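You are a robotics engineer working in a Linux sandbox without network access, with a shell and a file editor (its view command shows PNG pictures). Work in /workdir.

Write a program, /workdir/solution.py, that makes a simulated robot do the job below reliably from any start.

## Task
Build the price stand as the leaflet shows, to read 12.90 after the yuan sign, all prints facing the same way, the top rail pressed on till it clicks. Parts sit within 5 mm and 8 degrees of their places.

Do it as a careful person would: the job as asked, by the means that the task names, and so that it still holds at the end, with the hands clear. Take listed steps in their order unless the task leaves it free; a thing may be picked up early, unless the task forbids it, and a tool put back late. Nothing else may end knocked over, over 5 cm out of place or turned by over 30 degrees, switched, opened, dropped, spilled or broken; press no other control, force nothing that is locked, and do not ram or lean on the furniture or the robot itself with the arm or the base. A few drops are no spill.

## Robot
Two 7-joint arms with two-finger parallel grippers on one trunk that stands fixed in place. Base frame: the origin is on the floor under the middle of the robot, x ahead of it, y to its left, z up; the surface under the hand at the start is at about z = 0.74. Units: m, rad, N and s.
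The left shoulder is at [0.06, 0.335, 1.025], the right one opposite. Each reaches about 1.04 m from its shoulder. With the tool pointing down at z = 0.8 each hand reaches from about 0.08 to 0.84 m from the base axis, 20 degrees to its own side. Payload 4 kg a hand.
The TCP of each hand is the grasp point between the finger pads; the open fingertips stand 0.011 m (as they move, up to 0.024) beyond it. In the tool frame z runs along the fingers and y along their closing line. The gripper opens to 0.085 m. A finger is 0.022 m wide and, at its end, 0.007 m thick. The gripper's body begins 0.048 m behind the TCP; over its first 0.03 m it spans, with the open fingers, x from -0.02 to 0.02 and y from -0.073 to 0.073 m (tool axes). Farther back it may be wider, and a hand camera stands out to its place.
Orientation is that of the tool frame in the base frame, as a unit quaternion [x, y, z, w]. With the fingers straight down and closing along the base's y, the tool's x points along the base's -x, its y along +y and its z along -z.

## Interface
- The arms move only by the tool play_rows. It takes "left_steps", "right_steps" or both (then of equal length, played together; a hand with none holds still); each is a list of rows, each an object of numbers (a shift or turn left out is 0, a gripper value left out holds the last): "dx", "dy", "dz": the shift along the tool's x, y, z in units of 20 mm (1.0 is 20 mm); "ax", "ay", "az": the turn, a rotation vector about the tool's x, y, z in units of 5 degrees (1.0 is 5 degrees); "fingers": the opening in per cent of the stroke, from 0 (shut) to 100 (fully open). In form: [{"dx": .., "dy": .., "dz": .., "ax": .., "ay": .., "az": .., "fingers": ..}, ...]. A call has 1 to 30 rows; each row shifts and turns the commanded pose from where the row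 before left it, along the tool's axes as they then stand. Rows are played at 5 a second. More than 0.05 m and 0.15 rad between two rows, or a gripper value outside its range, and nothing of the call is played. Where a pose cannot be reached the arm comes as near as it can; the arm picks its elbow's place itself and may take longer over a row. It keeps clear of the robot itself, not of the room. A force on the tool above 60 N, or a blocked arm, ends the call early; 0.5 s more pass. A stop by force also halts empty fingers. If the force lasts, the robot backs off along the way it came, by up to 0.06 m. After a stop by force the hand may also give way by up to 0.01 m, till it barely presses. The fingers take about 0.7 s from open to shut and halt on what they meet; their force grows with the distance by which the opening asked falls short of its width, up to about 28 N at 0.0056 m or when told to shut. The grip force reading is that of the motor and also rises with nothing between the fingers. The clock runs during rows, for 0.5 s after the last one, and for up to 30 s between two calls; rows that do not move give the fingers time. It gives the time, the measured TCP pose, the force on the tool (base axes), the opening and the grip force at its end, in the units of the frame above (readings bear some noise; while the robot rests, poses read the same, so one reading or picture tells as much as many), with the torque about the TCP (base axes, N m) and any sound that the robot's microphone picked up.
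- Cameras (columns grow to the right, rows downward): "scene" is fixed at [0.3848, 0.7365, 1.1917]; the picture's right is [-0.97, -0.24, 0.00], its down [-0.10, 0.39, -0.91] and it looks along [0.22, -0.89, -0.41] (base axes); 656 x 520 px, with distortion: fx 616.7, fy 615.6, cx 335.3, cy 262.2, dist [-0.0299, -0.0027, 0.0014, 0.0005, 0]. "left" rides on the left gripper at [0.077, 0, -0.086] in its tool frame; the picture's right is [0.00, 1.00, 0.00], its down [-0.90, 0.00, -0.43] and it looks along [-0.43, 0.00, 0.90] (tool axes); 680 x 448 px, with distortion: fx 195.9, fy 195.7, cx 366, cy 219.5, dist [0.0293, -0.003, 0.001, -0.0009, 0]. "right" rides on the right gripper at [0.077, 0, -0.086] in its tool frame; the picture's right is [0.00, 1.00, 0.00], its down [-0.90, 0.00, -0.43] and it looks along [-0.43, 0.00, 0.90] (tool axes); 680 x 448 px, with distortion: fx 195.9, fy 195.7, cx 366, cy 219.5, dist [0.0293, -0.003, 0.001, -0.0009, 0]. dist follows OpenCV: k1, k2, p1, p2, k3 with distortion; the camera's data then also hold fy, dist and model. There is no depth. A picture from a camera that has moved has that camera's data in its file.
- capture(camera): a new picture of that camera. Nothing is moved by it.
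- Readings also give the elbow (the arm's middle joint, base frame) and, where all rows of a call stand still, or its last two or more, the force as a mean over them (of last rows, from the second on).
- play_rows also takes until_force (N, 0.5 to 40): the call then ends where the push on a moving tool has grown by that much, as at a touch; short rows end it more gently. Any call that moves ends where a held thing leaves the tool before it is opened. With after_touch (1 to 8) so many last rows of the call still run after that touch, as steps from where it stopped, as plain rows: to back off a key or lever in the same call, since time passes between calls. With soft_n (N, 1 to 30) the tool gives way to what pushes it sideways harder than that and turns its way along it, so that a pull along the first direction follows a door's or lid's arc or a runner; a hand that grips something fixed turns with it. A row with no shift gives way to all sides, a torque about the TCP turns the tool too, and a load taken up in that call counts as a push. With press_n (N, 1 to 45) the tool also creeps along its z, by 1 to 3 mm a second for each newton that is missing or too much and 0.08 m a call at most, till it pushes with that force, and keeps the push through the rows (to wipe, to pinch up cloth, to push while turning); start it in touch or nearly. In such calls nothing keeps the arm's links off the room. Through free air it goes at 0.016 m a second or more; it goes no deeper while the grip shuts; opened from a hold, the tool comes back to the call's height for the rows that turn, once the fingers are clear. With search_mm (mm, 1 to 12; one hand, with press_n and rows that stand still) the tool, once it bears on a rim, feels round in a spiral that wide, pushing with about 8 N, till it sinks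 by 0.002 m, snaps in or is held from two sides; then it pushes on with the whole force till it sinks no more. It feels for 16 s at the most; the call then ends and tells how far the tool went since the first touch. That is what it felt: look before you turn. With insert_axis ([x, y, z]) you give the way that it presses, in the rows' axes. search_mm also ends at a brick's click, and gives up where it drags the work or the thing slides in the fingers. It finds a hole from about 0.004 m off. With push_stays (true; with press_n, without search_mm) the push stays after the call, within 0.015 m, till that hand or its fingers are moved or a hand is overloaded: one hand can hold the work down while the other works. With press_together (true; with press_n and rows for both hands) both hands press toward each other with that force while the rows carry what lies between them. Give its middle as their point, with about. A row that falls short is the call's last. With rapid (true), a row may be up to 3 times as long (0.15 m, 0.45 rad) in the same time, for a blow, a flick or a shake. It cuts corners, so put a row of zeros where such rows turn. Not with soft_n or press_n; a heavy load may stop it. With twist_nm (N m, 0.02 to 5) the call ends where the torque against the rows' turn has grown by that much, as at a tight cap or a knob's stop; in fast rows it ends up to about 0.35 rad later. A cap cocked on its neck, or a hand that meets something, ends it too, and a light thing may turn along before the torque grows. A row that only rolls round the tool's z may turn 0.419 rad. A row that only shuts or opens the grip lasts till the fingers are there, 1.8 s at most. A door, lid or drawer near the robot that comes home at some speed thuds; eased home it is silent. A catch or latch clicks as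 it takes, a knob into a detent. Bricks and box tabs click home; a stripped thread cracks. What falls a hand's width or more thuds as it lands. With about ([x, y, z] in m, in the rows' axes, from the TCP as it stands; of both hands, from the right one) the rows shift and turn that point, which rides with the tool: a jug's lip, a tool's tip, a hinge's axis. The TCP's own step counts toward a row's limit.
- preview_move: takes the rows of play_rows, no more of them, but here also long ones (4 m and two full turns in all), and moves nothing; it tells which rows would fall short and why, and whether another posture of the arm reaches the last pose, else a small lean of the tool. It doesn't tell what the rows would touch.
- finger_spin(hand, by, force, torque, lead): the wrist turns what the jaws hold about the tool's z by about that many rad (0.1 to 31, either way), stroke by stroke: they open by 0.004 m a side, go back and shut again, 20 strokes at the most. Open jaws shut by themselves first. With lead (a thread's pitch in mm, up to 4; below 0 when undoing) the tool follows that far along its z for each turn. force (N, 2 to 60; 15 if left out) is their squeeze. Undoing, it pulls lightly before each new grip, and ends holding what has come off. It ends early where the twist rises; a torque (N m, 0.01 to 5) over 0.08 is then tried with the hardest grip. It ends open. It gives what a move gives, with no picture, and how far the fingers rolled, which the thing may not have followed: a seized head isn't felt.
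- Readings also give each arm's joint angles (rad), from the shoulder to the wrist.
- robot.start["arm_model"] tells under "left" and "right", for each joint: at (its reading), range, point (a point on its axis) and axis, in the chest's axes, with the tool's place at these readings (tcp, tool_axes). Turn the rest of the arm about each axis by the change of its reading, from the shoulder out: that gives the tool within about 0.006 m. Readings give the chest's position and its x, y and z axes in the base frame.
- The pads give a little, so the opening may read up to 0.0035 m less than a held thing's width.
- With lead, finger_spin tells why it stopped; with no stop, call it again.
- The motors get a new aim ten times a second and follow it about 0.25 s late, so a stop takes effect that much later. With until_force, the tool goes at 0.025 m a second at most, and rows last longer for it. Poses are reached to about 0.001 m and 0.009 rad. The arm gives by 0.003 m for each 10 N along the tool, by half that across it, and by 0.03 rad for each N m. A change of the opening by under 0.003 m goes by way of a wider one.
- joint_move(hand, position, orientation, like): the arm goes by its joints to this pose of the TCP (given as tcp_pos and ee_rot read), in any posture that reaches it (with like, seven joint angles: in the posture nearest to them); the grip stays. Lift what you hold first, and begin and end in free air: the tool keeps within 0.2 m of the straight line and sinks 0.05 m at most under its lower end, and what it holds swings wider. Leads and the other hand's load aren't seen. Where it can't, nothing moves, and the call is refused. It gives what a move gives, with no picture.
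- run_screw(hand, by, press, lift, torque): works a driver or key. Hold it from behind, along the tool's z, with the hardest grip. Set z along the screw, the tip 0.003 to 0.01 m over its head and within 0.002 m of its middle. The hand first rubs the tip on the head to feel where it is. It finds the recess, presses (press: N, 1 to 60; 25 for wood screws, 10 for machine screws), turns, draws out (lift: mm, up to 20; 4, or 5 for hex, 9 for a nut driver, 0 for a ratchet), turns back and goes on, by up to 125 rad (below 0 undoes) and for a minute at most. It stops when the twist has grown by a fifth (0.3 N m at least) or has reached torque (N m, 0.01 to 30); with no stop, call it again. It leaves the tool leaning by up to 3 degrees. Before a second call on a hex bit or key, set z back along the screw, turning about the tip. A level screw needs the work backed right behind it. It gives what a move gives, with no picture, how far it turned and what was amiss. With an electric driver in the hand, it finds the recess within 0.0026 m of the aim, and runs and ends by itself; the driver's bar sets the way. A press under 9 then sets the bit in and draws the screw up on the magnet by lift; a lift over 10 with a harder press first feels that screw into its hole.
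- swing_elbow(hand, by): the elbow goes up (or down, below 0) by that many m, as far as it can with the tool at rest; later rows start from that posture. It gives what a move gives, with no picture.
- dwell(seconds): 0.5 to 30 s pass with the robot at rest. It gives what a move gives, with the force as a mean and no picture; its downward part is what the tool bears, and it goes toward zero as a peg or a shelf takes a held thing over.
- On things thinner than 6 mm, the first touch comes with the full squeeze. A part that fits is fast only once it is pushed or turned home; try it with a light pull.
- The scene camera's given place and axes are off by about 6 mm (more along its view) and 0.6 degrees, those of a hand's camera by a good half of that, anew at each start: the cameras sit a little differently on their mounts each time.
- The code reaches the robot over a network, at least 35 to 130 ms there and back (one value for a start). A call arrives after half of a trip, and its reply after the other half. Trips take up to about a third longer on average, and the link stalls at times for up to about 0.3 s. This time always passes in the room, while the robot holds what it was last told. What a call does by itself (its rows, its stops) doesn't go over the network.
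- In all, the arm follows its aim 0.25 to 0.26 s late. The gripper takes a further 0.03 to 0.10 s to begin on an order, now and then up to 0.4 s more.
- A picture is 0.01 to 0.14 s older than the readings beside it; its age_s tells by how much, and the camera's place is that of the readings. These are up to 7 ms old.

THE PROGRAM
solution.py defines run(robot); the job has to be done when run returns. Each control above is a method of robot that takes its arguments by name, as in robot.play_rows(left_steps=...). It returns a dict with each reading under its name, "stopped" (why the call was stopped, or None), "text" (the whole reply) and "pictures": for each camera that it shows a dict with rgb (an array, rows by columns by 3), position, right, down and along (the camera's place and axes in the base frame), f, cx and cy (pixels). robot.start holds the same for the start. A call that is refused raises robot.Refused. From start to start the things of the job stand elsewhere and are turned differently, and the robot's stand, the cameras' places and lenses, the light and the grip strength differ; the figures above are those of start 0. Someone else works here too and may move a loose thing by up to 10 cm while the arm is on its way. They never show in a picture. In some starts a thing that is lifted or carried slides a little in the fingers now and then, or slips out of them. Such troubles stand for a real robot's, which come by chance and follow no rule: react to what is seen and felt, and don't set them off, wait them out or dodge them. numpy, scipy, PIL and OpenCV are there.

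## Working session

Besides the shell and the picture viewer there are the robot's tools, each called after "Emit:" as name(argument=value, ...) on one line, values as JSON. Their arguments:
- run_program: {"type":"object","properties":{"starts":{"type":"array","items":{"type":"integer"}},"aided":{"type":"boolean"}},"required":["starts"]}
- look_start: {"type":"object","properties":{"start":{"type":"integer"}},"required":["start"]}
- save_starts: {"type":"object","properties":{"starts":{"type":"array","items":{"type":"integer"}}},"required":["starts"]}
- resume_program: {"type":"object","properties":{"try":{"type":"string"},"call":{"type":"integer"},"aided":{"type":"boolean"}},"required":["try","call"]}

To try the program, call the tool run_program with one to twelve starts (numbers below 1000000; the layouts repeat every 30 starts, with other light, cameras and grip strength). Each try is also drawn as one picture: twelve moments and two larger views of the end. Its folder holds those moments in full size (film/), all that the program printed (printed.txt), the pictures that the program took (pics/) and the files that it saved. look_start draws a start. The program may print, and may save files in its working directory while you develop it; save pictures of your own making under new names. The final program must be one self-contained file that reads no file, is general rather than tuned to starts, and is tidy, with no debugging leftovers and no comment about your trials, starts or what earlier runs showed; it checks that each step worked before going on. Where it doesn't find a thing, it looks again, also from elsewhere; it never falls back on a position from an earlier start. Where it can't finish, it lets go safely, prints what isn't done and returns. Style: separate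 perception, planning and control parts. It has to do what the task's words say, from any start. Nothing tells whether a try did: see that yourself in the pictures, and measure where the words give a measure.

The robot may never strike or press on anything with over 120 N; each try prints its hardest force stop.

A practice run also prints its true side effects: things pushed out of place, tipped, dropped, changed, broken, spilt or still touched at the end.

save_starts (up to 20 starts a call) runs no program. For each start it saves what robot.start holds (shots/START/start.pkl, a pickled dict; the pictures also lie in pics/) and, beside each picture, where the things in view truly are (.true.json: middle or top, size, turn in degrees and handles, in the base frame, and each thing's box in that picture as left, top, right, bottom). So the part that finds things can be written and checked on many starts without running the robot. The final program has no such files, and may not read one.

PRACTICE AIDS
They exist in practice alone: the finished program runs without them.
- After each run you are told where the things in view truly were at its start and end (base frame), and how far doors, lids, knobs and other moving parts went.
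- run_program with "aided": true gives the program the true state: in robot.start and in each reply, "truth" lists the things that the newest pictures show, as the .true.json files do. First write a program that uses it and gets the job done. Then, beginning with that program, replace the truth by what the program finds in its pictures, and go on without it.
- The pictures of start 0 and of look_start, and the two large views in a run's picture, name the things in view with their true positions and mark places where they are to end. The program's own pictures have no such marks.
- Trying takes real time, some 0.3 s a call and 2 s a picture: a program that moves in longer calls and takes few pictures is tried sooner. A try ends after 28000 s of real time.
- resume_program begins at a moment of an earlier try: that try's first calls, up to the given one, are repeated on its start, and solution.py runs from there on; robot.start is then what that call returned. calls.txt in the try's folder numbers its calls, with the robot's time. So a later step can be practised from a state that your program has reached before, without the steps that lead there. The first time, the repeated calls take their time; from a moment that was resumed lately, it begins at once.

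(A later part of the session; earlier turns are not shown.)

```bash
cd /workdir; cat src/3_perception*
```

```text
# ======================================================================================
# Perception
#
# A part is first found roughly by its colour in several views. Its outline is then fitted
# to the edges in the pictures, and its print tells which way round it is.
# ======================================================================================

HUES = {"red": (0, 1), "yellow": (1, 2), "vivid": (0, 2)}  # the stronger and weaker channel
ALIKE = {"red": ("red", "vivid"), "yellow": ("yellow", "vivid"), "vivid": tuple(HUES)}
RESTS = (EYE, FACE_UP, turn("y", 90))
FLOORS = (TABLE, RACK, TABLE + 18 * MM)  # on which a part may come to lie
TABLE_AREA = (0.22, 0.95, -0.55, 0.45)
LOOSE_PARTS = {"foot": (X, Y), "top rail": (X,)}  # and the ways in which a slide shows least
SURE = 0.35  # the support from which a fit is believed


def slack(x, y, z, round_x, round_y, round_z):
    """How unsure a pose is along (mm) and round (degrees) its own axes."""
    return np.r_[np.array([x, y, z]) * MM, np.radians([round_x, round_y, round_z])]


STANDING = slack(10, 10, 0.5, 1, 0.3, 5)
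SEATED = slack(1, 1, 3, 2, 1, 1)
LOOSE = slack(10, 10, 10, 10, 10, 10)
ERROR_SLACK = {"arm": slack(1.5, 1.5, 1, 0.01, 0.01, 0.1), "camera": slack(3, 3, 3, 0.4, 0.4, 0.4)}


def level(rgb, look):
    """A measure that grows evenly with the share of a pixel that has the look."""
    if look in HUES:
        return 0.45 * rgb[..., HUES[look][0]] - rgb[..., HUES[look][1]]
    return np.minimum(rgb[..., 0], rgb[..., 1] + 0.1) if look == "light" else -rgb.mean(-1)


def strength(rgb, look):
    """The same measure, freed from how well the spot is lit."""
    if look in HUES:
        strong, weak = (rgb[..., channel] for channel in HUES[look])
        return 3 * (strong - weak) / (strong + weak + 0.15)
    return 2 * np.log(abs(level(rgb, look)) + 0.3) * (1 if look == "light" else -1)


def sample(image, pixels):
    """The image's values at an array of pixel places with two leading axes."""
    return cv2.remap(image, pixels.astype(np.float32), None, cv2.INTER_LINEAR)


@dataclass
class Hand:
    side: str
    chain: Chain
    angles: np.ndarray = None
    pose: np.ndarray = None
    opening: float = 0.0
    load: str = None
    grip: Grip = None
    first_grip: Grip = None  # as it was when the fingers shut


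class Scene:
    """What is known: where the parts and hands are, and what else stands on the table."""

    def __init__(self):
        self.poses = {}
        self.lost = {}  # the last poses of parts that have to be found again
        self.rests = {}  # the poses in which parts stood before they were gripped
        self.leads = {}  # how clearly it was seen which way round a part is
        self.seated = []
        self.fixtures = {}
        self.hands = {}
        self.errors = {(side, what): EYE for side in SIDE for what in ("arm", "camera")}

    @property
    def floor(self):
        """The height under which there may be things that aren't known."""
        return TABLE if len(self.poses) == len(KINDS) else TABLE + 0.1

    def body(self, name):
        return KINDS[name].body, self.poses[name]

    def middle(self, name):
        return carry(self.poses[name], KINDS[name].body.middle)

    def is_oriented(self, name):
        return self.leads.get(name, np.inf) > 0.4

    def bodies(self, but=(), changed=None):
        """The body, pose and look of the parts and fixtures."""
        poses = self.poses | (changed or {})
        parts = [(KINDS[n].body, pose, KINDS[n].look) for n, pose in poses.items() if n not in but]
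        fixed = [(*f, "light" if n == "leaflet" else None) for n, f in self.fixtures.items() if n not in but]
        return parts + fixed

    def seat(self, name):
        """Where a part is to end."""
        taker, place = SEATS[name]
        return (self.lost | self.poses)[taker] @ place

    def nearest_seat(self, name, pose):
        """A part's seat, turned as near to a pose as the part's shape allows."""
        seats = [self.seat(name) @ twin for twin in KINDS[name].twins]
        return min(seats, key=lambda seat: gap(seat, pose)[1])

    def seating(self, name):
        """Whether a part is "home" in its seat, stands "high" in it, or is "out" of it."""
        pose = self.aligned(name, self.poses[name])
        error = carry(inv(self.seat(name)), pose[:3, 3])
        if norm(error[:2]) > 4 * MM or gap(self.seat(name), pose)[1] > 8 or error[2] < -5 * MM:
            return "out"
        tilt = abs(pose[2, 0] - self.seat(name)[2, 0]) * KINDS[name].body.high[0]
        if error[2] < 3.5 * MM and error[2] + tilt < 4.5 * MM:
            return "home"
        return "high" if error[2] < KINDS[name].depth - 2.5 * MM else "out"

    def aligned(self, name, pose):
        """The same place of a part, in the axes that are most like those of its seat."""
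        return pose @ inv(self.nearest_seat(name, pose)) @ self.seat(name)

    def move(self, name, pose):
        """Sets a part's pose; what is seated on it goes along."""
        before = self.lost.pop(name) if name in self.lost else self.poses[name]
        if name in self.seated and name in SEATS:
            pose, before = self.aligned(name, pose), self.aligned(name, before)
        self.poses[name] = pose
        for other in self.seated:
            if other in SEATS and SEATS[other][0] == name and other in self.poses:
                self.move(other, pose @ inv(before) @ self.poses[other])

    def forget(self, name):
        """Notes that a part is no longer where it was."""
        if name in self.poses:
            self.lost[name] = self.poses.pop(name)


class View:
    """One picture of a hand's camera, with the hands as they stood."""

    def __init__(self, side, picture, hands, scene):
        self.side, self.scene = side, scene
        self.readings = hands
        self.focal = float(picture["f"]), float(picture.get("fy", picture["f"]))
        self.centre = float(picture["cx"]), float(picture["cy"])
        self.dist = [float(value) for value in picture.get("dist", np.zeros(5))]
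        self.size = picture["rgb"].shape[1::-1]
        rgb = picture["rgb"].astype(np.float32)
        self.rgb = rgb / self._table_colour(rgb)
        self._evidence = {}

    @staticmethod
    def _table_colour(rgb):
        pixels = rgb[: len(rgb) // 2 : 3, ::3].reshape(-1, 3)
        pale = pixels[np.ptp(pixels, axis=1) < 0.3 * pixels.max(1)]
        return np.percentile(pale if len(pale) else pixels, 80, axis=0).astype(np.float32) + 1

    @property
    def hands(self):
        errors = self.scene.errors
        return [(body, errors[s, "arm"] @ pose, "dark") for s, (body, pose) in self.readings.items()]

    @property
    def pose(self):
        errors, tool = self.scene.errors, self.readings[self.side][1]
        return errors[self.side, "arm"] @ tool @ MOUNT @ errors[self.side, "camera"]

    def project(self, points, border=2):
        """The pixels of points, their depths, and whether they are in the picture."""
        pose = self.pose
        local = pose[:3, :3].T @ points.reshape(-1, 3).T - (pose[:3, 3] @ pose[:3, :3])[:, None]
        x, y, depth = local.astype(np.float32).reshape(3, *points.shape[:-1])
        x, y = x / np.maximum(depth, MM), y / np.maximum(depth, MM)
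        (k1, k2, p1, p2, _), (width, height) = self.dist, self.size
        r2 = np.minimum(x * x + y * y, 6)
        gain = 1 + r2 * (k1 + r2 * k2) + 2 * p1 * y + 2 * p2 * x
        u = (x * gain + p2 * r2) * self.focal[0] + self.centre[0]
        v = (y * gain + p1 * r2) * self.focal[1] + self.centre[1]
        inside = (u > border) & (v > border) & (u < width - border) & (v < height - border)
        return np.stack([u, v], -1), depth, inside & (depth > 0.01) & (r2 < 6)

    def evidence(self, look):
        """For each pixel, how surely (0 to 1) it has the look."""
        if look not in self._evidence:
            if look == "light":
                value = level(self.rgb, look)
                ground = cv2.morphologyEx(value, cv2.MORPH_OPEN, np.ones((61, 61), np.uint8))
                value = (value / np.maximum(ground, 0.95) - 1.05) / 0.15
            elif look == "dark":
                value = (0.62 - self.rgb.max(-1)) / 0.14
            else:
                value = (strength(self.rgb, look) - 0.35) / 0.4
            value = np.clip(value, 0, 1)
            if look in ("yellow", "vivid"):
                value = cv2.morphologyEx(value, cv2.MORPH_CLOSE, np.ones((5, 5), np.uint8))
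            self._evidence[look] = cv2.GaussianBlur(cv2.dilate(value, None), (0, 0), 1)
        return self._evidence[look]

    def screen(self, look, bodies):
        """For each pixel, the depth behind which known things hide or mimic the look."""
        limit = np.full(self.size[::-1], 9.0, np.float32)
        patches = []
        for body, pose, own_look in bodies + self.hands:
            lens_outside = (body.planes_at(pose) @ self.pose[:, 3] > 0).any(1)
            for lattice in carry(pose, body.lattices[lens_outside]) if own_look else ():
                pixels, depth, inside = self.project(lattice, border=-150)
                if inside.sum() > 2:
                    mimic = own_look in ALIKE.get(look, (look,))
                    patches.append((0.0 if mimic else float(depth[inside].max()), pixels[inside]))
        for depth, pixels in sorted(patches, key=lambda patch: -patch[0]):
            cv2.fillConvexPoly(limit, cv2.convexHull(pixels.round().astype(np.int32)), depth)
        return cv2.erode(limit, np.ones((5, 5), np.uint8))


class ColourField:
    """How well the views agree that something with a look is at a point."""

    def __init__(self, look, views, bodies):
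        self.layers = [(view, view.evidence(look), view.screen(look, bodies)) for view in views]

    def __call__(self, points):
        total = seen = 0.0
        for view, evidence, screen in self.layers:
            pixels, depth, inside = view.project(points)
            inside &= depth < sample(screen, pixels)
            total, seen = total + inside * sample(evidence, pixels), seen + inside
        return total / np.maximum(seen + 0.1, 1.6)


def probes(kind, rest, rng, count=56):
    """A part laid on the origin, points that then show its look, and points in free air."""
    body = kind.body
    corners = carry(rest, body.corners.reshape(-1, 3))
    low, high = corners.min(0), corners.max(0)
    laid = shift(*-(low + high)[:2] / 2, -low[2]) @ rest
    half = (high - low) / 2 + [14 * MM, 14 * MM, 0]
    points = rng.uniform(-half * [1, 1, 0], half * [1, 1, 2], (10000, 3))
    if kind.look == "light":
        points[:, 2] = (high - low)[2] - 0.5 * MM
    away = body.distance(carry(inv(laid), points))
    beside = np.isinf(first_hit(body.planes_at(laid), 10 * Z, points - 10 * Z))
    air = beside & (away > 4 * MM) & (away < 14 * MM)
    return laid, points[away < 0][:count], points[air][:count]


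def search(kind, views, bodies, area, count, fallen=False):
    """The likeliest rough poses of a part within an area (x0, x1, y0, y1)."""
    rng = np.random.default_rng(0)
    field = ColourField(kind.look, views, bodies)
    found = []
    for rest in RESTS if fallen else RESTS[:1]:
        laid, solid, air = probes(kind, rest, rng)
        points = np.r_[solid, air]

        def rate(states):
            turns = Rotation.from_euler("xyz", states[:, 3:]).as_matrix()
            values = field(points @ turns.transpose(0, 2, 1) + states[:, None, :3])
            inside, outside = np.hsplit(values, [len(solid)])
            return (inside**2).mean(1) - (outside**6).mean(1) - 0.3 * norm(states[:, 3:5], axis=1)

        states = seed_states(field, solid, area, FLOORS if fallen else kind.floors, rng)
        size = norm(solid[:, :2], axis=1).max()
        steps = slack(10, 10, 3 * fallen, 8 * fallen, 8 * fallen, 0.55 / max(size, 0.02))
        states, scores = climb(rate, states, steps, size, 3 * count + 12, rng)
        for state, score in zip(states, scores):
            pose = frame(Rotation.from_euler("xyz", state[3:]).as_matrix(), state[:3])
            found.append((score, pose @ laid))
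    found.sort(key=lambda pair: -pair[0])
    poses = np.array([pose for score, pose in found if score > 0.1]).reshape(-1, 4, 4)
    return list(poses[apart(footprints(kind.body, poses), 0.015, count)])


def footprints(body, poses):
    """For poses of a body, numbers that are alike where it fills about the same room."""
    axes = poses[:, :3, :3] * (body.high - body.low) / 2
    extents = axes @ axes.transpose(0, 2, 1) / body.radius / 2
    return np.c_[(poses @ shift(*body.middle))[:, :3, 3], extents.reshape(-1, 9)]


def seed_states(field, solid, area, floors, rng, tries=60000, count=2000):
    """Random places and headings that put some point of the part on its colour."""
    anchors = solid[rng.integers(len(solid), size=tries)]
    spots = np.c_[rng.uniform(area[::2], area[1::2], (tries, 2)), rng.choice(floors, tries)]
    values = field((spots + anchors * Z).reshape(-1, 100, 3)).ravel() ** 4 + 1e-9
    picks = rng.choice(tries, count, p=values / values.sum())
    angles = np.c_[np.zeros((count, 2)), rng.uniform(-np.pi, np.pi, count)]
    places = spots[picks] - Rotation.from_rotvec(angles).apply(anchors[picks] * (X + Y))
    return np.c_[places, angles]


def climb(rate, states, steps, size, count, rng, brood=24):
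    """Improves the best few states that lie apart by ever smaller random steps."""
    states = states[np.argsort(-rate(states))]
    turns = size / 3 * np.c_[np.cos(2 * states[:, 5]), np.sin(2 * states[:, 5])]
    states = states[apart(np.c_[states[:, :2], turns], 0.015, count)]
    for scale in np.geomspace(1, 0.12, 12):
        moves = rng.normal(size=(len(states), brood, 6)) * steps * scale
        moves[:, 0] = 0
        trials = states[:, None] + moves
        trials[..., 2] = np.maximum(trials[..., 2], TABLE)
        scores = rate(trials.reshape(-1, 6)).reshape(len(states), brood)
        states = trials[np.arange(len(states)), scores.argmax(1)]
    return states, scores.max(1)


def apart(points, distance, count):
    """The numbers of the first points that keep a distance from each other."""
    free, kept = np.ones(len(points), bool), []
    while free.any() and len(kept) < count:
        kept.append(free.argmax())
        free &= norm(points - points[kept[-1]], axis=1) > distance
    return kept


def outline(view, kind, pose, others):
    """Visible edge points of a part, their directions, their outward normals, and whether
    the part is sure to have more of its look there than what lies beside it."""
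    body, eye, axes = kind.body, view.pose[:3, 3], pose[:3, :3].T
    points, along = carry(pose, body.points), body.along @ axes
    one, two = body.one @ axes, body.two @ axes
    shown = [dot(face, points - eye) < 0 for face in (one, two)]
    top = [seen & (face[:, 2] > 0.7) for seen, face in zip(shown, (one, two))]
    bright = (top[0] != top[1]) & (kind.look == "light")
    outward = np.where(np.where(bright, top[0], shown[0])[:, None], two, one)
< truncated lines 322-354 >
...np.empty((0, 3)), np.empty((0, 3)), np.empty(0), np.empty(0)
    points, along, out, sure, pixels = (a[inside] for a in (points, along, out, sure, pixels))
    tangent, across = ((view.project(points + 3e-4 * a)[0] - pixels) / 3e-4 for a in (along, out))
    weights = np.minimum(norm(tangent, axis=1) * 2.5 * MM / 3, 1)
    tangent = unit(tangent)
    normal = tangent[:, ::-1] * [1, -1]
    normal *= np.sign(dot(normal, across))[:, None]
    steps = np.arange(-reach - 2.5, reach + 2.6, 0.5)
    line = pixels[:, None] + steps[:, None] * normal[:, None]
    rgb = sum(sample(view.rgb, line + k * tangent[:, None]) for k in (-0.7, 0, 0.7)) / 3
    values = strength(rgb, kind.look)
    drops, places = values[:, 3:-7] - values[:, 7:-3], steps[5:-5]
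    rated = np.where(sure[:, None], drops, abs(drops)) * np.exp(-0.35 * (places / reach) ** 2)
    drop = drops[np.arange(len(drops)), rated.argmax(1)]
    peak = offsets = places[rated.argmax(1)]
    slopes = np.maximum(-np.diff(level(rgb, kind.look)) * np.sign(drop)[:, None], 0) + 1e-6
    for _ in range(3):
        window = slopes * np.exp(-0.5 * ((steps[1:] - 0.25 - offsets[:, None]) / 1.2) ** 2)
        offsets = window @ (steps[1:] - 0.25) / window.sum(1)
    least = 0.2 if kind.look in HUES else 0.08
    good = (np.where(sure, drop, abs(drop)) > least) & (abs(offsets - peak) < 1.3)
    return points, out * dot(normal, across)[:, None], np.where(good, offsets, np.nan), weights


def leverage(pose, points, normals):
    """How the offsets change as a pose shifts and turns in its own axes."""
    local = normals @ pose[:3, :3]
    return np.c_[local, np.cross(carry(inv(pose), points), local)]


def fit(scene, views, guesses, reaches, calibrate=False):
    """Fits parts, given as name: (pose, slack), to the views; with calibrate, the cameras'
    mounts too. Gives the parts' poses."""
    unknown = dict(guesses)
    if calibrate:
        unknown |= {key: (EYE, ERROR_SLACK[key[1]]) for key in scene.errors}
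    now = {name: scene.errors.get(name, pose) for name, (pose, _) in unknown.items()}
    block = {name: slice(6 * k, 6 * k + 6) for k, name in enumerate(unknown)}
    prior = np.concatenate([loose for _, loose in unknown.values()]) ** -2
    for reach in reaches:
        poses, rows = {name: now[name] for name in guesses}, []
        for name, view in itertools.product(guesses, views):
            others = scene.bodies(but=[name], changed=poses)
            points, normals, offsets, weights = match_edges(view, KINDS[name], now[name], others, reach)
            slope = np.zeros((len(points), len(prior)))
            slope[:, block[name]] = leverage(now[name], points, normals)
            if calibrate:
                slope[:, block[view.side, "arm"]] = -leverage(EYE, points, normals)
                slope[:, block[view.side, "camera"]] = -leverage(view.pose, points, normals)
            rows.append(np.c_[slope, offsets, weights][np.isfinite(offsets)])
        rows = np.concatenate(rows)
        slope, offsets, weights = rows[:, :-2], rows[:, -2], rows[:, -1]
        drift = np.concatenate([untwist(inv(unknown[name][0]) @ now[name]) for name in unknown])
        step = np.zeros(len(prior))
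        for scale in (0.6, 0.3, 0.2, 0.2):
            trust = slope.T * weights / (1 + ((offsets - slope @ step) / (scale * reach)) ** 2)
            step = np.linalg.solve(trust @ slope + np.diag(prior), trust @ offsets - prior * drift)
        now = {name: now[name] @ twist(step[block[name]]) for name in unknown}
        scene.errors |= {key: now[key] for key in scene.errors if calibrate}
    return {name: now[name] for name in guesses}


def tally(scene, views, name, pose, coarse=1):
    """How much of a part's outline lies on edges in the views, and how much is in sight."""
    hit, total, others = 0.0, 0.0, scene.bodies(but=[name])
    for view in views:
        _, normals, offsets, weights = match_edges(view, KINDS[name], pose, others, 2 * coarse)
        blur = coarse * np.hypot(0.55, 0.6 * MM * norm(normals, axis=1))
        hit += weights @ np.exp(-0.5 * np.nan_to_num(offsets / blur, nan=9) ** 2)
        total += weights.sum()
    return hit, total


def support(scene, views, name, pose, coarse=1):
    """The share of a part's outline that lies on edges; low if little of it is in sight."""
    hit, total = tally(scene, views, name, pose, coarse)
    return hit / (total + 8)


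def surplus(scene, views, name, pose, coarse=1):
    """By how much the outline that lies on edges outweighs that which doesn't."""
    hit, total = tally(scene, views, name, pose, coarse)
    return hit - total / 2


def slid(scene, views, name, pose):
    """A loose part's pose, shifted along one of its sides if its ends then fit clearly better."""
    if name not in LOOSE_PARTS:
        return pose
    steps = itertools.product(LOOSE_PARTS[name], np.arange(-0.11, 0.11, 0.005))
    poses = [pose @ shift(*axis * step) for axis, step in steps if abs(step) > 6 * MM]
    rated = [surplus(scene, views, name, other, 2) for other in poses]
    better = max(rated) > max(surplus(scene, views, name, pose, 2), 0) + 3
    return poses[np.argmax(rated)] if better else pose


def is_there(scene, views, name, pose):
    """Whether enough of a part's outline is seen; the sides of light parts show faintly."""
    return support(scene, views, name, pose) > (0.44 if KINDS[name].look == "light" else 0.55)


def print_match(scene, views, kind, pose, but):
    """How much better a part's prints explain the views than blank faces would; each
    well-seen view adds about 1 if they are there and about -1 if not."""
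    total = 0.0
    for view, mark in itertools.product(views, kind.prints):
        points, eye = carry(pose, mark.points), view.pose[:3, 3]
        facing = -dot(unit(points.mean(0) - eye), pose[:3, :3] @ mark.normal)
        pixels, _, seen = view.project(points)
        if facing < 0.2 or not seen.any():
            continue
        for planes, _ in in_the_way(scene.bodies(but=[but]) + view.hands, eye, points - eye):
            seen &= first_hit(planes, eye, points - eye) > 1
        if seen.mean() > 0.4:
            values = strength(sample(view.rgb, pixels[None, seen])[0], mark.look)
            ink = mark.ink[seen] - mark.ink[seen].mean()
            if ink.std() > 0.3 * mark.ink.std() and ink @ values > 0:
                likeness = np.corrcoef(ink, values)[0, 1]
                depth = min(ink @ values / (ink @ ink), 1)
                total += 3 * facing * seen.mean() * likeness**2 * depth
            total -= 0.4 * facing * seen.mean()
    return total


def ranked_fits(scene, views, name, guesses, loose, coarse=1):
    """The poses to which some guesses lead, each with its support, the best first."""
    reaches = coarse * np.array([6, 4, 2.5, 2])
    poses = [fit(scene, views, {name: (guess, loose)}, reaches)[name] for guess in guesses]
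    rated = [(pose, support(scene, views, name, pose, coarse)) for pose in poses]
    return sorted(rated, key=lambda pair: -pair[1])


def best_fit(scene, views, name, guesses, loose):
    return next(iter(ranked_fits(scene, views, name, guesses, loose)), (None, 0.0))


def locate(scene, views, name, guesses, area):
    """Where a part may be, however it lies, each pose with its support; the best first."""
    may_lie = name != "foot"
    found = search(KINDS[name], views, scene.bodies(), area, 4, may_lie)
    loose = LOOSE if may_lie else resting_slack(name, EYE)
    return ranked_fits(scene, views, name, guesses + found, loose)


def right_way_round(scene, views, name, pose, before=None, upright=False):
    """Of a pose and its half turns, the one that the outline and the print speak for, and
    its lead over the next. The foot is more likely to be turned as it was before."""
    kind, rated = KINDS[name], []
    for flip in turned_over(kind.body)[: 2 if upright or name == "foot" else 4]:
        if not any(np.allclose(flip, seen @ twin) for _, _, seen in rated for twin in kind.twins):
            turned, share = best_fit(scene, views, name, [pose @ flip], resting_slack(name, pose))
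            score = 10 * share + print_match(scene, views, kind, turned, name)
            score += name == "foot" and before is not None and gap(before, turned)[1] < 60
            rated.append((score, turned, flip))
    rated.sort(key=lambda entry: -entry[0])
    return rated[0][1], rated[0][0] - rated[1][0] if len(rated) > 1 else np.inf


def unmoved(scene, views, name, pose):
    """If a part found at a pose just stands where it was gripped, that pose, turned as it
    was; else None."""
    rest, middle = scene.rests.get(name), KINDS[name].body.middle
    if rest is None or not scene.is_oriented(name):
        return None
    again, share = best_fit(scene, views, name, [rest], resting_slack(name, rest))
    near = norm(carry(again, middle) - carry(pose, middle)) < 8 * MM and gap(again, rest)[1] < 10
    return again if near and share > support(scene, views, name, pose) - 0.1 else None


def is_upright(pose):
    return pose[2, 2] > 0.99


def resting_slack(name, pose):
    if name == "foot":
        return slack(10, 10, 0.5, 0.05, 0.05, 5)
    if name == "top rail" and is_upright(pose):
        return slack(10, 10, 2, 1, 1, 5)
    return STANDING if is_upright(pose) else slack(3, 3, 3, 3, 3, 3)


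def read_tiles(scene, views):
    """Renames and turns the tiles after the figures on them. Gives the names of those for
    which another reading is nearly as good."""
    names, flips = list(TILES), turned_over(TILE.body)[:2]
    poses = np.array([scene.poses[name] @ flips for name in names])
    scores = np.zeros((len(names), len(names), 2))
    for row, column, flip in np.ndindex(scores.shape):
        kind, pose = TILES[names[column]], poses[row, flip]
        scores[row, column, flip] = print_match(scene, views, kind, pose, names[row])
    rows, columns = linear_sum_assignment(-scores.max(2))
    chosen = scores[rows, columns]
    scene.poses |= zip([names[column] for column in columns], poses[rows, chosen.argmax(1)])
    losses = chosen.max(1)[:, None] - scores.max(2)[:, columns]
    leads = np.minimum(np.ptp(chosen, axis=1), (losses + losses.T + np.eye(len(names))).min(1))
    return [names[column] for column in columns[leads < 0.25]]


def take_stock(scene, views):
    """Finds all the parts in views of the whole table, and the cameras' errors with them.
    Gives the names of those that aren't surely found."""
    scene.poses, scene.fixtures = {}, {}
    groups = (["foot"], ["cassette"], list(TILES), ["star"], ["top rail"], ["name plate"], ["pole"])
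    for names in groups:
        name, rough = names[0], "cassette" not in scene.poses
        kind, loose = KINDS[name], resting_slack(name, EYE)
        found = search(kind, views, scene.bodies(), stock_area(scene, name), len(names) + 5)
        rated = ranked_fits(scene, views, name, found, loose, 2 if rough else 1)
        poses = np.array([pose for pose, _ in rated]).reshape(-1, 4, 4)
        scene.poses |= zip(names, poses[apart(poses[:, :3, 3], 0.03, len(names))])
        if names[-1] not in scene.poses:
            return [name for name in KINDS if name not in scene.poses]
        if rough or name in TILES:
            _refit_all(scene, views, (8, 5, 3) if rough else (3, 2))
        if name not in TILES:
            turned = right_way_round(scene, views, name, scene.poses[name], upright=True)
            scene.poses[name], scene.leads[name] = turned
        _add_fixtures(scene)
        if name == "top rail":
            scene.fixtures["leaflet"] = find_leaflet(scene, views)
    _refit_all(scene, views, (3, 2))
    unsure = read_tiles(scene, views)
    _add_fixtures(scene)
    return unsure + [name for name in KINDS if not is_there(scene, views, name, scene.poses[name])]


def find_leaflet(scene, views):
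    """The leaflet's body and pose, from where the views agree on its coloured drawings."""
    field, bench = ColourField("vivid", views, scene.bodies()), scene.fixtures["wall"][1]
    along, up = np.mgrid[-0.42:0.42:0.008, 0.02:0.24:0.008]
    points = np.stack([0.45 * up, along, 0.89 * up], -1)
    places = itertools.product(np.arange(-0.04, 0.2, 0.008), range(-12, 13, 4))
    poses = [bench @ shift(x, -0.25) @ turn("z", yaw) for x, yaw in places]
    amounts = np.array([(field(carry(pose, points)) ** 4).sum(1).cumsum() for pose in poses])
    best = amounts[:, -1].argmax()
    ends = np.interp(np.array([0.03, 0.97]) * amounts[best, -1], amounts[best], along[:, 0])
    return leaflet_body(*ends / MM + [-30, 85]), poses[best]


def stock_area(scene, name):
    """Where a part is to be looked for at first."""
    if name in TILES:
        x, y, _ = scene.poses["cassette"][:3, 3]
        return TABLE_AREA[0], x + 0.05, TABLE_AREA[2], y - 0.15
    if name in HOLDERS:
        rack, pose = scene.fixtures["right rack" if name == "star" else "left rack"]
        return np.sort(carry(pose, [rack.low, rack.high])[:, :2].T).ravel()
    return TABLE_AREA


def stood(name, pose):
    """A pose set level and at the height at which the part stands at first."""
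    if len(KINDS[name].floors) > 1:
        return pose
    return shift(*pose[:2, 3], KINDS[name].floors[0]) @ turn("z", heading(pose[:3, 0]))


def _add_fixtures(scene):
    if TILES.keys() <= scene.poses.keys():
        scene.fixtures |= bench_fixtures(scene.poses["cassette"], [scene.poses[n] for n in TILES])
    for name in HOLDERS.keys() & scene.poses.keys():
        scene.fixtures[f"holder of {name}"] = HOLDERS[name], scene.poses[name]


def _refit_all(scene, views, reaches):
    """Fits all the parts found so far, and the cameras."""
    _add_fixtures(scene)
    guesses = {n: (stood(n, pose), resting_slack(n, EYE)) for n, pose in scene.poses.items()}
    scene.poses |= fit(scene, views, guesses, reaches, calibrate=True)


def measure_load(scene, views, hand, anew=True):
    """Finds how a held part now sits between the fingers; anew, also if it has slid or swung
    far. Gives the fit's support."""
    name, axes = hand.load, abs(hand.grip.pose[:3, :3])
    loose = (slack(2, 0.3, 3, 0.5, 1.5, 0.7).reshape(2, 3) @ axes.T).ravel()
    down, last = -hand.pose[2, :3] * [1, 0, 1], inv(hand.grip.pose)
    moves, expected = [EYE], hand.pose @ last
    if anew:
        moves += [shift(*down * depth * MM) for depth in (-12, -6, 6, 12, 19)]
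        moves += [about(15 * MM * Z, turn("y", angle)) for angle in (-30, -18, -8, 8, 18, 30)]
        last = inv(hand.pose) @ slid(scene, views, name, expected)

    def merit(pose):
        distance, angle = gap(pose, expected)
        return surplus(scene, views, name, pose) - min(distance / (2 * MM), 3) - min(angle / 2, 4)

    fits = ranked_fits(scene, views, name, hand.pose @ np.array(moves) @ last, loose)
    pose, share = max(fits, key=lambda pair: merit(pair[0]))
    if share > SURE:
        scene.poses[name] = pose
        hand.grip = replace(hand.grip, pose=inv(pose) @ hand.pose)
    return share
```

```bash
cd /workdir; cat src/4_planning*
```

```text
# ======================================================================================
# Planning
#
# Chooses grips, viewpoints, routes and free places from the scene alone; moves nothing.
# ======================================================================================

SHOULDER = np.array([0.06, 0.335, 1.025])
UPPER_ARM, FOREARM, WRIST_TO_TCP = 0.4208, 0.3143, 0.3095
APPROACH = 40 * MM  # from how far back a hand comes in to a grip
HOVER = 25 * MM  # how high a part first hangs over the mouth of its seat
WORK_ROOM = Body([box(-190, 190, -68, 92, 0, 900), box(-110, 110, -122, 0, 0, 900)], 50 * MM)


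def elbow_and_wrist(side, poses):
    """Their places, seen from the shoulder, for tool poses with the elbow at its highest."""
    wrist = poses[..., :3, 3] - WRIST_TO_TCP * poses[..., :3, 2] - SHOULDER * [1, SIDE[side], 1]
    distance, ahead = norm(wrist, axis=-1, keepdims=True), unit(wrist)
    along = np.minimum((UPPER_ARM**2 - FOREARM**2 + distance**2) / (2 * distance), UPPER_ARM)
    upward = unit(Z - ahead * ahead[..., 2:])
    return along * ahead + np.sqrt(UPPER_ARM**2 - along**2) * upward, wrist


def posture(side, poses):
    """For tool poses with the elbow up: the wrist's distance, its bend and its roll."""
    elbow, wrist = elbow_and_wrist(side, poses)
    forearm, hinge = unit(wrist - elbow), unit(np.cross(Z, wrist))
    axis = np.cross(forearm, poses[..., :3, 2])
    bend = np.arctan2(norm(axis, axis=-1), dot(forearm, poses[..., :3, 2]))
    bend = np.where(dot(unit(axis), hinge) > -0.2, bend, -bend)
    roll = np.arctan2(-SIDE[side] * dot(axis, poses[..., :3, 0]), -dot(axis, poses[..., :3, 1]))
    return norm(wrist, axis=-1), np.degrees(bend), np.degrees(roll)


def strain(side, poses):
    """A cost for tool poses that grows toward the arm's limits and is infinite beyond."""
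    poses = np.asarray(poses)
    distance, bend, roll = posture(side, poses)
    wrist = elbow_and_wrist(side, poses)[1]
    shares = np.array(
        [
            (distance - 0.68) / 0.047,
            (0.36 - distance) / 0.06,
            (bend - 100) / 13,
            (45 - bend) / 20,
            (abs(roll) - 125) / 35,
            (0.24 - wrist[..., 0]) / 0.08,
            (-0.04 - wrist[..., 1]) / 0.1 * (side == "right"),
        ]
    ).clip(0)
    return np.where(shares.max(0) > 1, np.inf, (shares**2).sum(0))


def coordinates(poses):
    """Tool poses as place, lean from straight down (2 numbers) and yaw."""
    z = poses[..., :3, 2]
    lean = unit(np.cross(-Z, z)) * np.arccos(np.clip(-z[..., 2:], -1, 1))
    upright = Rotation.from_rotvec(-lean).as_matrix() @ poses[..., :3, :3]
    yaw = np.arctan2(-upright[..., 1, :1], -upright[..., 0, :1])
    return np.concatenate([poses[..., :3, 3], lean[..., :2], yaw], -1)


def poses_at(values):
    """The inverse of coordinates, for rows of them."""
    lean = Rotation.from_rotvec(np.pad(values[:, 3:5], [(0, 0), (0, 1)]))
    turns = lean * Rotation.from_rotvec(values[:, 5:] * Z) * Rotation.from_rotvec(np.pi * Y)
    poses = np.tile(EYE, (len(values), 1, 1))
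    poses[:, :3, :3], poses[:, :3, 3] = turns.as_matrix(), values[:, :3]
    return poses


def attitudes(leans):
    """Tool poses at the origin, with these leans toward all sides and with all yaws."""
    rounds = range(0, 360, 30)
    rows = [
        (0, 0, 0, *lean * compass(way)[:2], yaw)
        for lean in leans
        for way in (rounds if lean else [0])
        for yaw in rounds
    ]
    return poses_at(np.radians(rows))


def lean_of(pose):
    return np.degrees(np.arccos(np.clip(-pose[..., 2, 2], -1, 1)))


def other_side(side):
    return "right" if side == "left" else "left"


def hand_bodies(hand, pose):
    """The bodies that move with a hand, were it at this pose."""
    bodies = [(hand_body(hand.opening), pose)]
    return bodies + [(KINDS[hand.load].body, pose @ inv(hand.grip.pose))] if hand.load else bodies


def room(bodies, others):
    """The least gap between two lists of bodies with their poses."""
    return min((clearance(*a[:2], *b[:2]) for a in bodies for b in others), default=0.04)


def apart_from_other_hand(scene, hand, poses):
    other = scene.hands[other_side(hand.side)]
    bodies = hand_bodies(other, other.pose)
    least = min(0.025, room(hand_bodies(hand, hand.pose), bodies) - 3 * MM)
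    return all(room(hand_bodies(hand, pose), bodies) > least for pose in poses)


class Relief:
    """The heights of all that stands on the table, widened by a margin."""

    CORNER, CELL, SIZE = np.array([0.0, -1.0]), 5 * MM, np.array([260, 400])

    def __init__(self, bodies, floor=TABLE):
        heights = np.full(self.SIZE[::-1], floor, np.float32)
        solids = [corners for body, pose, *_ in bodies for corners in carry(pose, body.corners)]
        for corners in sorted(solids, key=lambda corners: corners[:, 2].max()):
            top = max(corners[:, 2].max(), floor)
            cv2.fillConvexPoly(heights, cv2.convexHull(self._cells(corners)), top)
        self.heights = cv2.dilate(heights, cv2.getStructuringElement(cv2.MORPH_ELLIPSE, (7, 7)))

    def _cells(self, points):
        cells = ((points[..., :2] - self.CORNER) / self.CELL).round().astype(np.int32)
        return cells.clip(0, self.SIZE - 1).astype(np.int32)

    def lowest(self, hand, poses):
        """The heights below which the hand's TCP may not go at these poses."""
        heights = np.zeros(len(poses))
        for (body, pose), margin in zip(hand_bodies(hand, EYE), (12 * MM, HOVER)):
            points = carry(pose, spread(body.points, 450))
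            offsets = points @ poses[:, :3, :3].transpose(0, 2, 1)
            cells = self._cells(offsets + poses[:, None, :3, 3])
            needed = self.heights[cells[..., 1], cells[..., 0]] - offsets[..., 2]
            heights = np.maximum(heights, needed.max(1) + margin)
        return heights


def arch(heights):
    """The lowest concave line over a row of heights."""
    corners = [0]
    while corners[-1] < len(heights) - 1:
        rest = heights[corners[-1] + 1 :] - heights[corners[-1]]
        corners.append(corners[-1] + 1 + (rest / np.arange(1, len(rest) + 1)).argmax())
    return np.interp(np.arange(len(heights)), corners, heights[corners])


def tracks(start, goal):
    """Ways between two coordinates: straight or bowed toward the robot, turning either way
    round, early, late or all along."""
    middle = (start[:3] + goal[:3]) / 2
    bows = [middle, middle - 0.12 * X, start[:3] - 0.15 * X, goal[:3] - 0.15 * X]
    swing = (goal[5] - start[5] + np.pi) % (2 * np.pi) - np.pi
    for bow, yaw in itertools.product(bows, (swing, swing - np.copysign(2 * np.pi, swing))):
        change = np.r_[goal[3:5] - start[3:5], yaw]
        length = 2 * max(norm(bow - start[:3]), norm(goal[:3] - bow))
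        angle = norm(change[:2]) + abs(yaw)
        for begin, end in ((0, 1), (0, 0.6), (0.4, 1)):
            count = int(max(length / 0.018, angle / 0.068 / (end - begin))) + 2
            t = np.linspace(0, 1, count)[:, None]
            places = (1 - t) ** 2 * start[:3] + 2 * t * (1 - t) * bow + t**2 * goal[:3]
            yield np.c_[places, start[3:] + change * np.clip((t - begin) / (end - begin), 0, 1)]


def forearm_points(places):
    return np.linspace(places[Chain.ELBOW], places[Chain.WRIST], 5)


def arm_can_follow(scene, hand, poses):
    """Whether the joints stay in their ranges, and the arm off the wall and the other arm."""
    other = scene.hands[other_side(hand.side)]
    theirs = forearm_points(other.chain.forward(other.angles)[1])
    wall, bench = scene.fixtures.get("wall", (None, None))
    wall_y = carry(bench, wall.high)[1] if wall else -SHOULDER[1] - 0.24
    low, high = hand.chain.limits
    least = None
    for angles, places in hand.chain.trace(hand.angles, poses):
        mine = forearm_points(places)
        margins = np.r_[
            np.minimum(angles - low, high - angles) - 0.05,
            angles[Chain.ELBOW] - 0.2,
            mine[[0, -1], 1] - wall_y - [0.12, 0.09],
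            mine[-1, 0] - 0.19,
            norm(mine[:, None] - theirs, axis=2).min() - 0.13,
        ]
        least = np.minimum(margins - 0.01, 0) if least is None else least
        if (margins < least).any():
            return False
    return True


def route(scene, hand, goal):
    """A low, free way for a hand from over its place to over the goal, as a row of poses;
    None if there is none."""
    relief = Relief(scene.bodies(but=[hand.load]), scene.floor)
    ends, options = np.array([hand.pose, goal]), []
    for track in tracks(*coordinates(ends)):
        poses = poses_at(track)
        heights = relief.lowest(hand, poses)
        heights[[0, -1]] = np.maximum(heights[[0, -1]], ends[:, 2, 3])
        poses[:, 2, 3] = arch(heights)
        options.append((len(poses) / 10 + 30 * poses[:, 2, 3].mean(), poses))
    for _, poses in sorted(options, key=lambda option: option[0]):
        whole = np.r_[np.linspace(hand.pose, poses[0], 4), poses, np.linspace(poses[-1], goal, 4)]
        if arm_can_follow(scene, hand, whole):
            if apart_from_other_hand(scene, hand, [goal, *poses[:0:-3]]):
                return poses
    return None


def park_pose(side):
    return pointing_down((0.36, 0.37 * SIDE[side], 1.0), 90 * SIDE[side])


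def other_hand_at_rest(scene, hand):
    """The other hand's body, and its pose once it has made what room it can."""
    other = scene.hands[other_side(hand.side)]
    return hand_body(STROKE), other.pose if other.load else park_pose(other.side)


def survey_poses(side, second_round):
    """Where a hand goes to see its half of the table from several sides."""
    first = [(0.50, 0.20, 0.95, 15, 30), (0.63, 0.17, 0.95, 15, 20), (0.60, 0.12, 0.95, 90, 0)]
    first += [(0.52, 0.20, 0.95, 180, -10), (0.47, 0.08, 0.95, 90, -25)]
    second = [(0.40, 0.15, 0.97, 15, 25), (0.62, 0.28, 0.95, 60, 20), (0.40, 0.30, 0.97, 120, 0)]
    way = SIDE[side]
    stops = second if second_round else first
    return [pointing_down((x, y * way, z), yaw * way, pitch) for x, y, z, yaw, pitch in stops]


def viewpoints(scene, hand, target, distance, merit, but=(), zones=()):
    """Poses outside some zones from which a hand's camera sees a point, the best first.
    merit rates them by the directions from the point to the camera."""
    turns = attitudes((0, 15, 30, 42))
    sights = unit(np.array([[0, -0.25, 1], [0.65, -0.25, 1], [-0.65, -0.25, 1]]))
    spots = [carry(MOUNT, distance * share * sight) for sight in sights for share in (1, 1.2, 1.4)]
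    poses = shift(*target) @ np.concatenate([turns @ shift(*-spot) for spot in spots])
    poses = poses[np.isfinite(strain(hand.side, poses))]
    eyes = (poses @ MOUNT)[:, :3, 3] - target
    ways = unit(eyes)
    roll = posture(hand.side, poses)[2] - posture(hand.side, hand.pose)[2]
    effort = abs(roll) / 200 + 2 * norm(poses[:, :3, 3] - hand.pose[:3, 3], axis=1)
    costs = strain(hand.side, poses) + effort + lean_of(poses) / 60 - merit(ways)
    costs += 4 * norm(eyes, axis=1) / distance
    relief = Relief(scene.bodies() + [*zones, other_hand_at_rest(scene, hand)], scene.floor)
    costs[relief.lowest(replace(hand, opening=0), poses) + 0.01 > poses[:, 2, 3]] = np.inf
    for body, pose, _ in scene.bodies(but=but):
        costs += 1.5 * (first_hit(body.planes_at(pose), target, ways) < distance)
    order = np.argsort(costs)[: np.isfinite(costs).sum()]
    return poses[order[apart(poses[order, :3, 3], 0.04, 8)]]


def fresh_angle(views, target):
    """A merit for viewpoints: about half-way up, and across the views that there are."""
    taken = [unit(view.pose[:3, 3] - target) for view in views]

    def merit(ways):
        nearest = np.max([ways @ way for way in taken], axis=0, initial=0.5) if taken else 0
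        return -6 * nearest - 12 * (ways[:, 2] - 0.75) ** 2

    return merit


def watch_posts(scene, hand):
    """Poses on its own side from which a hand sees the stand while the other works on it."""
    foot = scene.poses["foot"]

    def merit(ways):
        facing = abs(ways @ foot[:3, 1])
        return 4 * ways[:, 1] * SIDE[hand.side] + 3 * facing - 12 * (ways[:, 2] - 0.5) ** 2

    return viewpoints(scene, hand, carry(foot, 0.11 * Z), 0.26, merit, KINDS, [(WORK_ROOM, foot)])


def is_in_turn(scene, name):
    """Whether a part's seat is ready for it."""
    return name in SEATS and SEATS[name][0] in scene.seated


def can_stand(scene, name):
    """Whether a part, turned as it is, would stand on the table with its top up."""
    return name in ("cassette", "top rail") and is_upright(scene.poses[name])


def seat_options(scene, side, name, grip):
    """The cost and the part's turn for each way to seat it with a grip, the best first."""
    kind, options = KINDS[name], []
    for twin in kind.twins:
        tool = scene.seat(name) @ twin @ grip.pose
        cost = strain(side, [tool, shift(z=kind.depth + HOVER) @ tool]).max()
        if lean_of(tool) < 50 and np.isfinite(cost):
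            options.append((cost, twin))
    return sorted(options, key=lambda option: option[0])


def over_seat(scene, hand, twin, height):
    """The pose at which a hand holds its load at a height over the mouth of its seat."""
    return scene.seat(hand.load) @ shift(z=KINDS[hand.load].depth + height) @ twin @ hand.grip.pose


def tamping_pose(scene, name):
    """The hand, and its pose, whose shut fingertips best touch a part's top."""
    top = scene.middle(name) + Z * ((KINDS[name].body.high[2] / 2) + finger_reach(0))
    yaw = heading(scene.seat(name)[:3, 0])
    tools = [(side, pointing_down(top, yaw + angle)) for side in SIDE for angle in (0, 180)]
    return min(tools, key=lambda pair: strain(*pair))


def takeovers(name, grip):
    """The grips in which the other hand can take over a part held in this one, each with the
    turn of the part to which it refers."""
    kind, giver = KINDS[name], (hand_body(grip.width + 8 * MM), grip.pose)
    for twin, other in itertools.product(kind.twins, kind.grips):
        if lean_of(other.pose) < 1 and abs(dot((twin @ other.pose)[:3, 2], grip.pose[:3, 2])) < 0.5:
            if room([giver], [(hand_body(other.width + 16 * MM), twin @ other.pose)]) > 2 * MM:
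                yield twin, other


@dataclass
class Grasp:
    side: str
    twin: np.ndarray
    grip: Grip
    opening: float

    def tool(self, part):
        return part @ self.twin @ self.grip.pose


def grasps(scene, name, extra=lambda side, tool: 0.0):
    """Yields the free ways to take hold of a part, those that lead on best first."""
    kind, options = KINDS[name], []
    in_turn = is_in_turn(scene, name)
    for side, twin, grip in itertools.product(SIDE, kind.twins, kind.grips):
        tool = scene.poses[name] @ twin @ grip.pose
        if lean_of(tool) > 55 or scene.hands[side].load:
            continue
        cost = strain(side, [tool, shift(z=APPROACH) @ tool]).max() + grip.cost + extra(side, tool)
        cost += lean_of(tool) / 60 - 4 * SIDE[side] * (tool[1, 3] - scene.poses["foot"][1, 3])
        if in_turn:
            seats = seat_options(scene, side, name, grip)
            ends = [scene.seat(name) @ turned @ grip.pose for _, turned in seats]
            rolls = [abs(posture(side, end)[2] - posture(side, tool)[2]) for end in ends]
            cost += min((c + roll / 200 for (c, _), roll in zip(seats, rolls)), default=6.0)
        if np.isfinite(cost):
            options.append((cost, side, twin, grip, tool))
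    others = scene.bodies(but=[name])
    for _, side, twin, grip, tool in sorted(options, key=lambda option: option[0]):
        leads_on = not in_turn or seat_options(scene, side, name, grip)
        if not (leads_on or can_stand(scene, name) or any(takeovers(name, grip))):
            continue
        for spare in (20 * MM, 12 * MM, 7 * MM):
            body = hand_body(grip.width + spare)
            path = [(body, tool @ shift(z=-back)) for back in np.linspace(2 * MM, APPROACH, 4)]
            lowest = carry(path[0][1], body.corners)[..., 2].min()
            if lowest > TABLE - 2 * MM and room(path, others) > -0.5 * MM:
                yield Grasp(side, twin, grip, grip.width + spare)
                break


def meetings(scene, hand):
    """Yields poses for a hand at which the other can take its load over, with the grasp."""
    taker, options = other_side(hand.side), []
    middle = carry(inv(hand.grip.pose), KINDS[hand.load].body.middle)
    spots = list(itertools.product((0.38, 0.46, 0.54, 0.62), (-0.2, -0.1, 0, 0.1, 0.2), (0.86, 0.92)))
    turns = attitudes((35, 45, 55)) @ shift(*-middle)
    poses = np.concatenate([shift(*spot) @ turns for spot in spots])
    for twin, grip in takeovers(hand.load, hand.grip):
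        seats = seat_options(scene, taker, hand.load, grip)
        theirs = poses @ inv(hand.grip.pose) @ twin @ grip.pose
        width = SIDE[hand.side] * (theirs[:, 1, 2] - poses[:, 1, 2])
        costs = strain(hand.side, poses) + strain(taker, theirs) - 3 * width + 8 * poses[:, 2, 3]
        costs += strain(taker, theirs @ shift(z=-APPROACH)) + (seats[0][0] if seats else 9.0)
        costs += 2 * norm(poses[:, :3, 3] - hand.pose[:3, 3], axis=1)
        grasp = Grasp(taker, twin, grip, grip.width + 16 * MM)
        options += [(costs[k], poses[k], theirs[k], grasp) for k in np.argsort(costs)[:400]]
    relief = Relief(scene.bodies(but=[hand.load]))
    for cost, pose, theirs, grasp in sorted(options, key=lambda option: option[0]):
        pairs = ((hand, pose), (replace(scene.hands[taker], opening=grasp.opening), theirs))
        if np.isfinite(cost) and all(relief.lowest(h, p[None])[0] + 0.01 < p[2, 3] for h, p in pairs):
            yield pose, grasp


def showings(scene, hand):
    """Yields poses at which a hand holds its load up toward the other hand's side."""
    spots = itertools.product((0.38, 0.46, 0.54, 0.62), (0.05, 0.12, 0.2), (0.9, 0.96))
    poses = np.concatenate([shift(x, y * SIDE[hand.side], z) @ attitudes((70,)) for x, y, z in spots])
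    costs = strain(hand.side, poses) + 6 * SIDE[hand.side] * poses[:, 1, 2] + 8 * poses[:, 2, 3]
    costs += 3 * norm(poses[:, :3, 3] - hand.pose[:3, 3], axis=1)
    relief = Relief(scene.bodies(but=[hand.load]))
    for k in np.argsort(costs)[:200]:
        if np.isfinite(costs[k]) and relief.lowest(hand, poses[k : k + 1])[0] + 0.01 < poses[k, 2, 3]:
            yield poses[k]


def pull_to_site(scene):
    """The shift that brings the foot before the gap between the racks, within easy reach of
    both hands; zero if it is near enough."""
    (left, bench), (right, _) = scene.fixtures["left rack"], scene.fixtures["right rack"]
    mouth = carry(bench, (left.low[0], (left.low[1] + right.high[1]) / 2, 0))
    site = np.array([min(mouth[0] - 0.08, 0.47), mouth[1], 0])
    way = (site - carry(scene.poses["foot"], 12 * MM * Y)) * (X + Y)
    return way * (norm(way) > 0.035)


def building_zones(foot, way):
    """The room that the foot needs on a way, and then the stand and the hands at work on it."""
    stand = Body([box(-120, 120, -70, 70, 0, 20), box(-160, 160, -55, 80, 60, 260)], 10 * MM)
    passed = [(FOOT.body, shift(*way * share) @ foot) for share in np.linspace(0, 1, 5)]
    return [(stand, shift(*way) @ foot), *passed]


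def free_places(scene, hand, zones):
    """Yields poses at which a hand puts its load on the open table, the handiest first."""
    kind, now = KINDS[hand.load], scene.poses[hand.load]
    if can_stand(scene, hand.load):
        tool = turn("z", heading(now[:3, 0])) @ hand.grip.pose
    else:
        tool = pointing_down((0, 0, 0), np.degrees(coordinates(hand.pose)[5]))
    lowest = min(carry(pose, body.corners)[..., 2].min() for body, pose in hand_bodies(hand, tool))
    grid = itertools.product(np.arange(0.33, 0.6, 0.03), np.arange(-0.4, 0.45, 0.03), (-30, 0, 30))
    tools = np.array([shift(x, y, TABLE - lowest) @ turn("z", a) @ tool for x, y, a in grid])
    places = tools @ inv(hand.grip.pose)
    costs = strain(hand.side, tools) + 4 * abs(places[:, 1, 3] - 0.25 * SIDE[hand.side])
    costs += 3 * norm((places - now)[:, :3, 3], axis=1) + norm((places - now)[:, :3, 0], axis=1) / 3
    others = scene.bodies(but=[hand.load]) + [*zones, other_hand_at_rest(scene, hand)]
    for k in np.argsort(costs)[: np.isfinite(costs).sum()]:
        hands = [(hand_body(0.06), pose) for pose in (tools[k], places[k] @ kind.grips[0].pose)]
        if room([(kind.body, places[k]), *hands], others) > 0.02:
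            yield tools[k]
```

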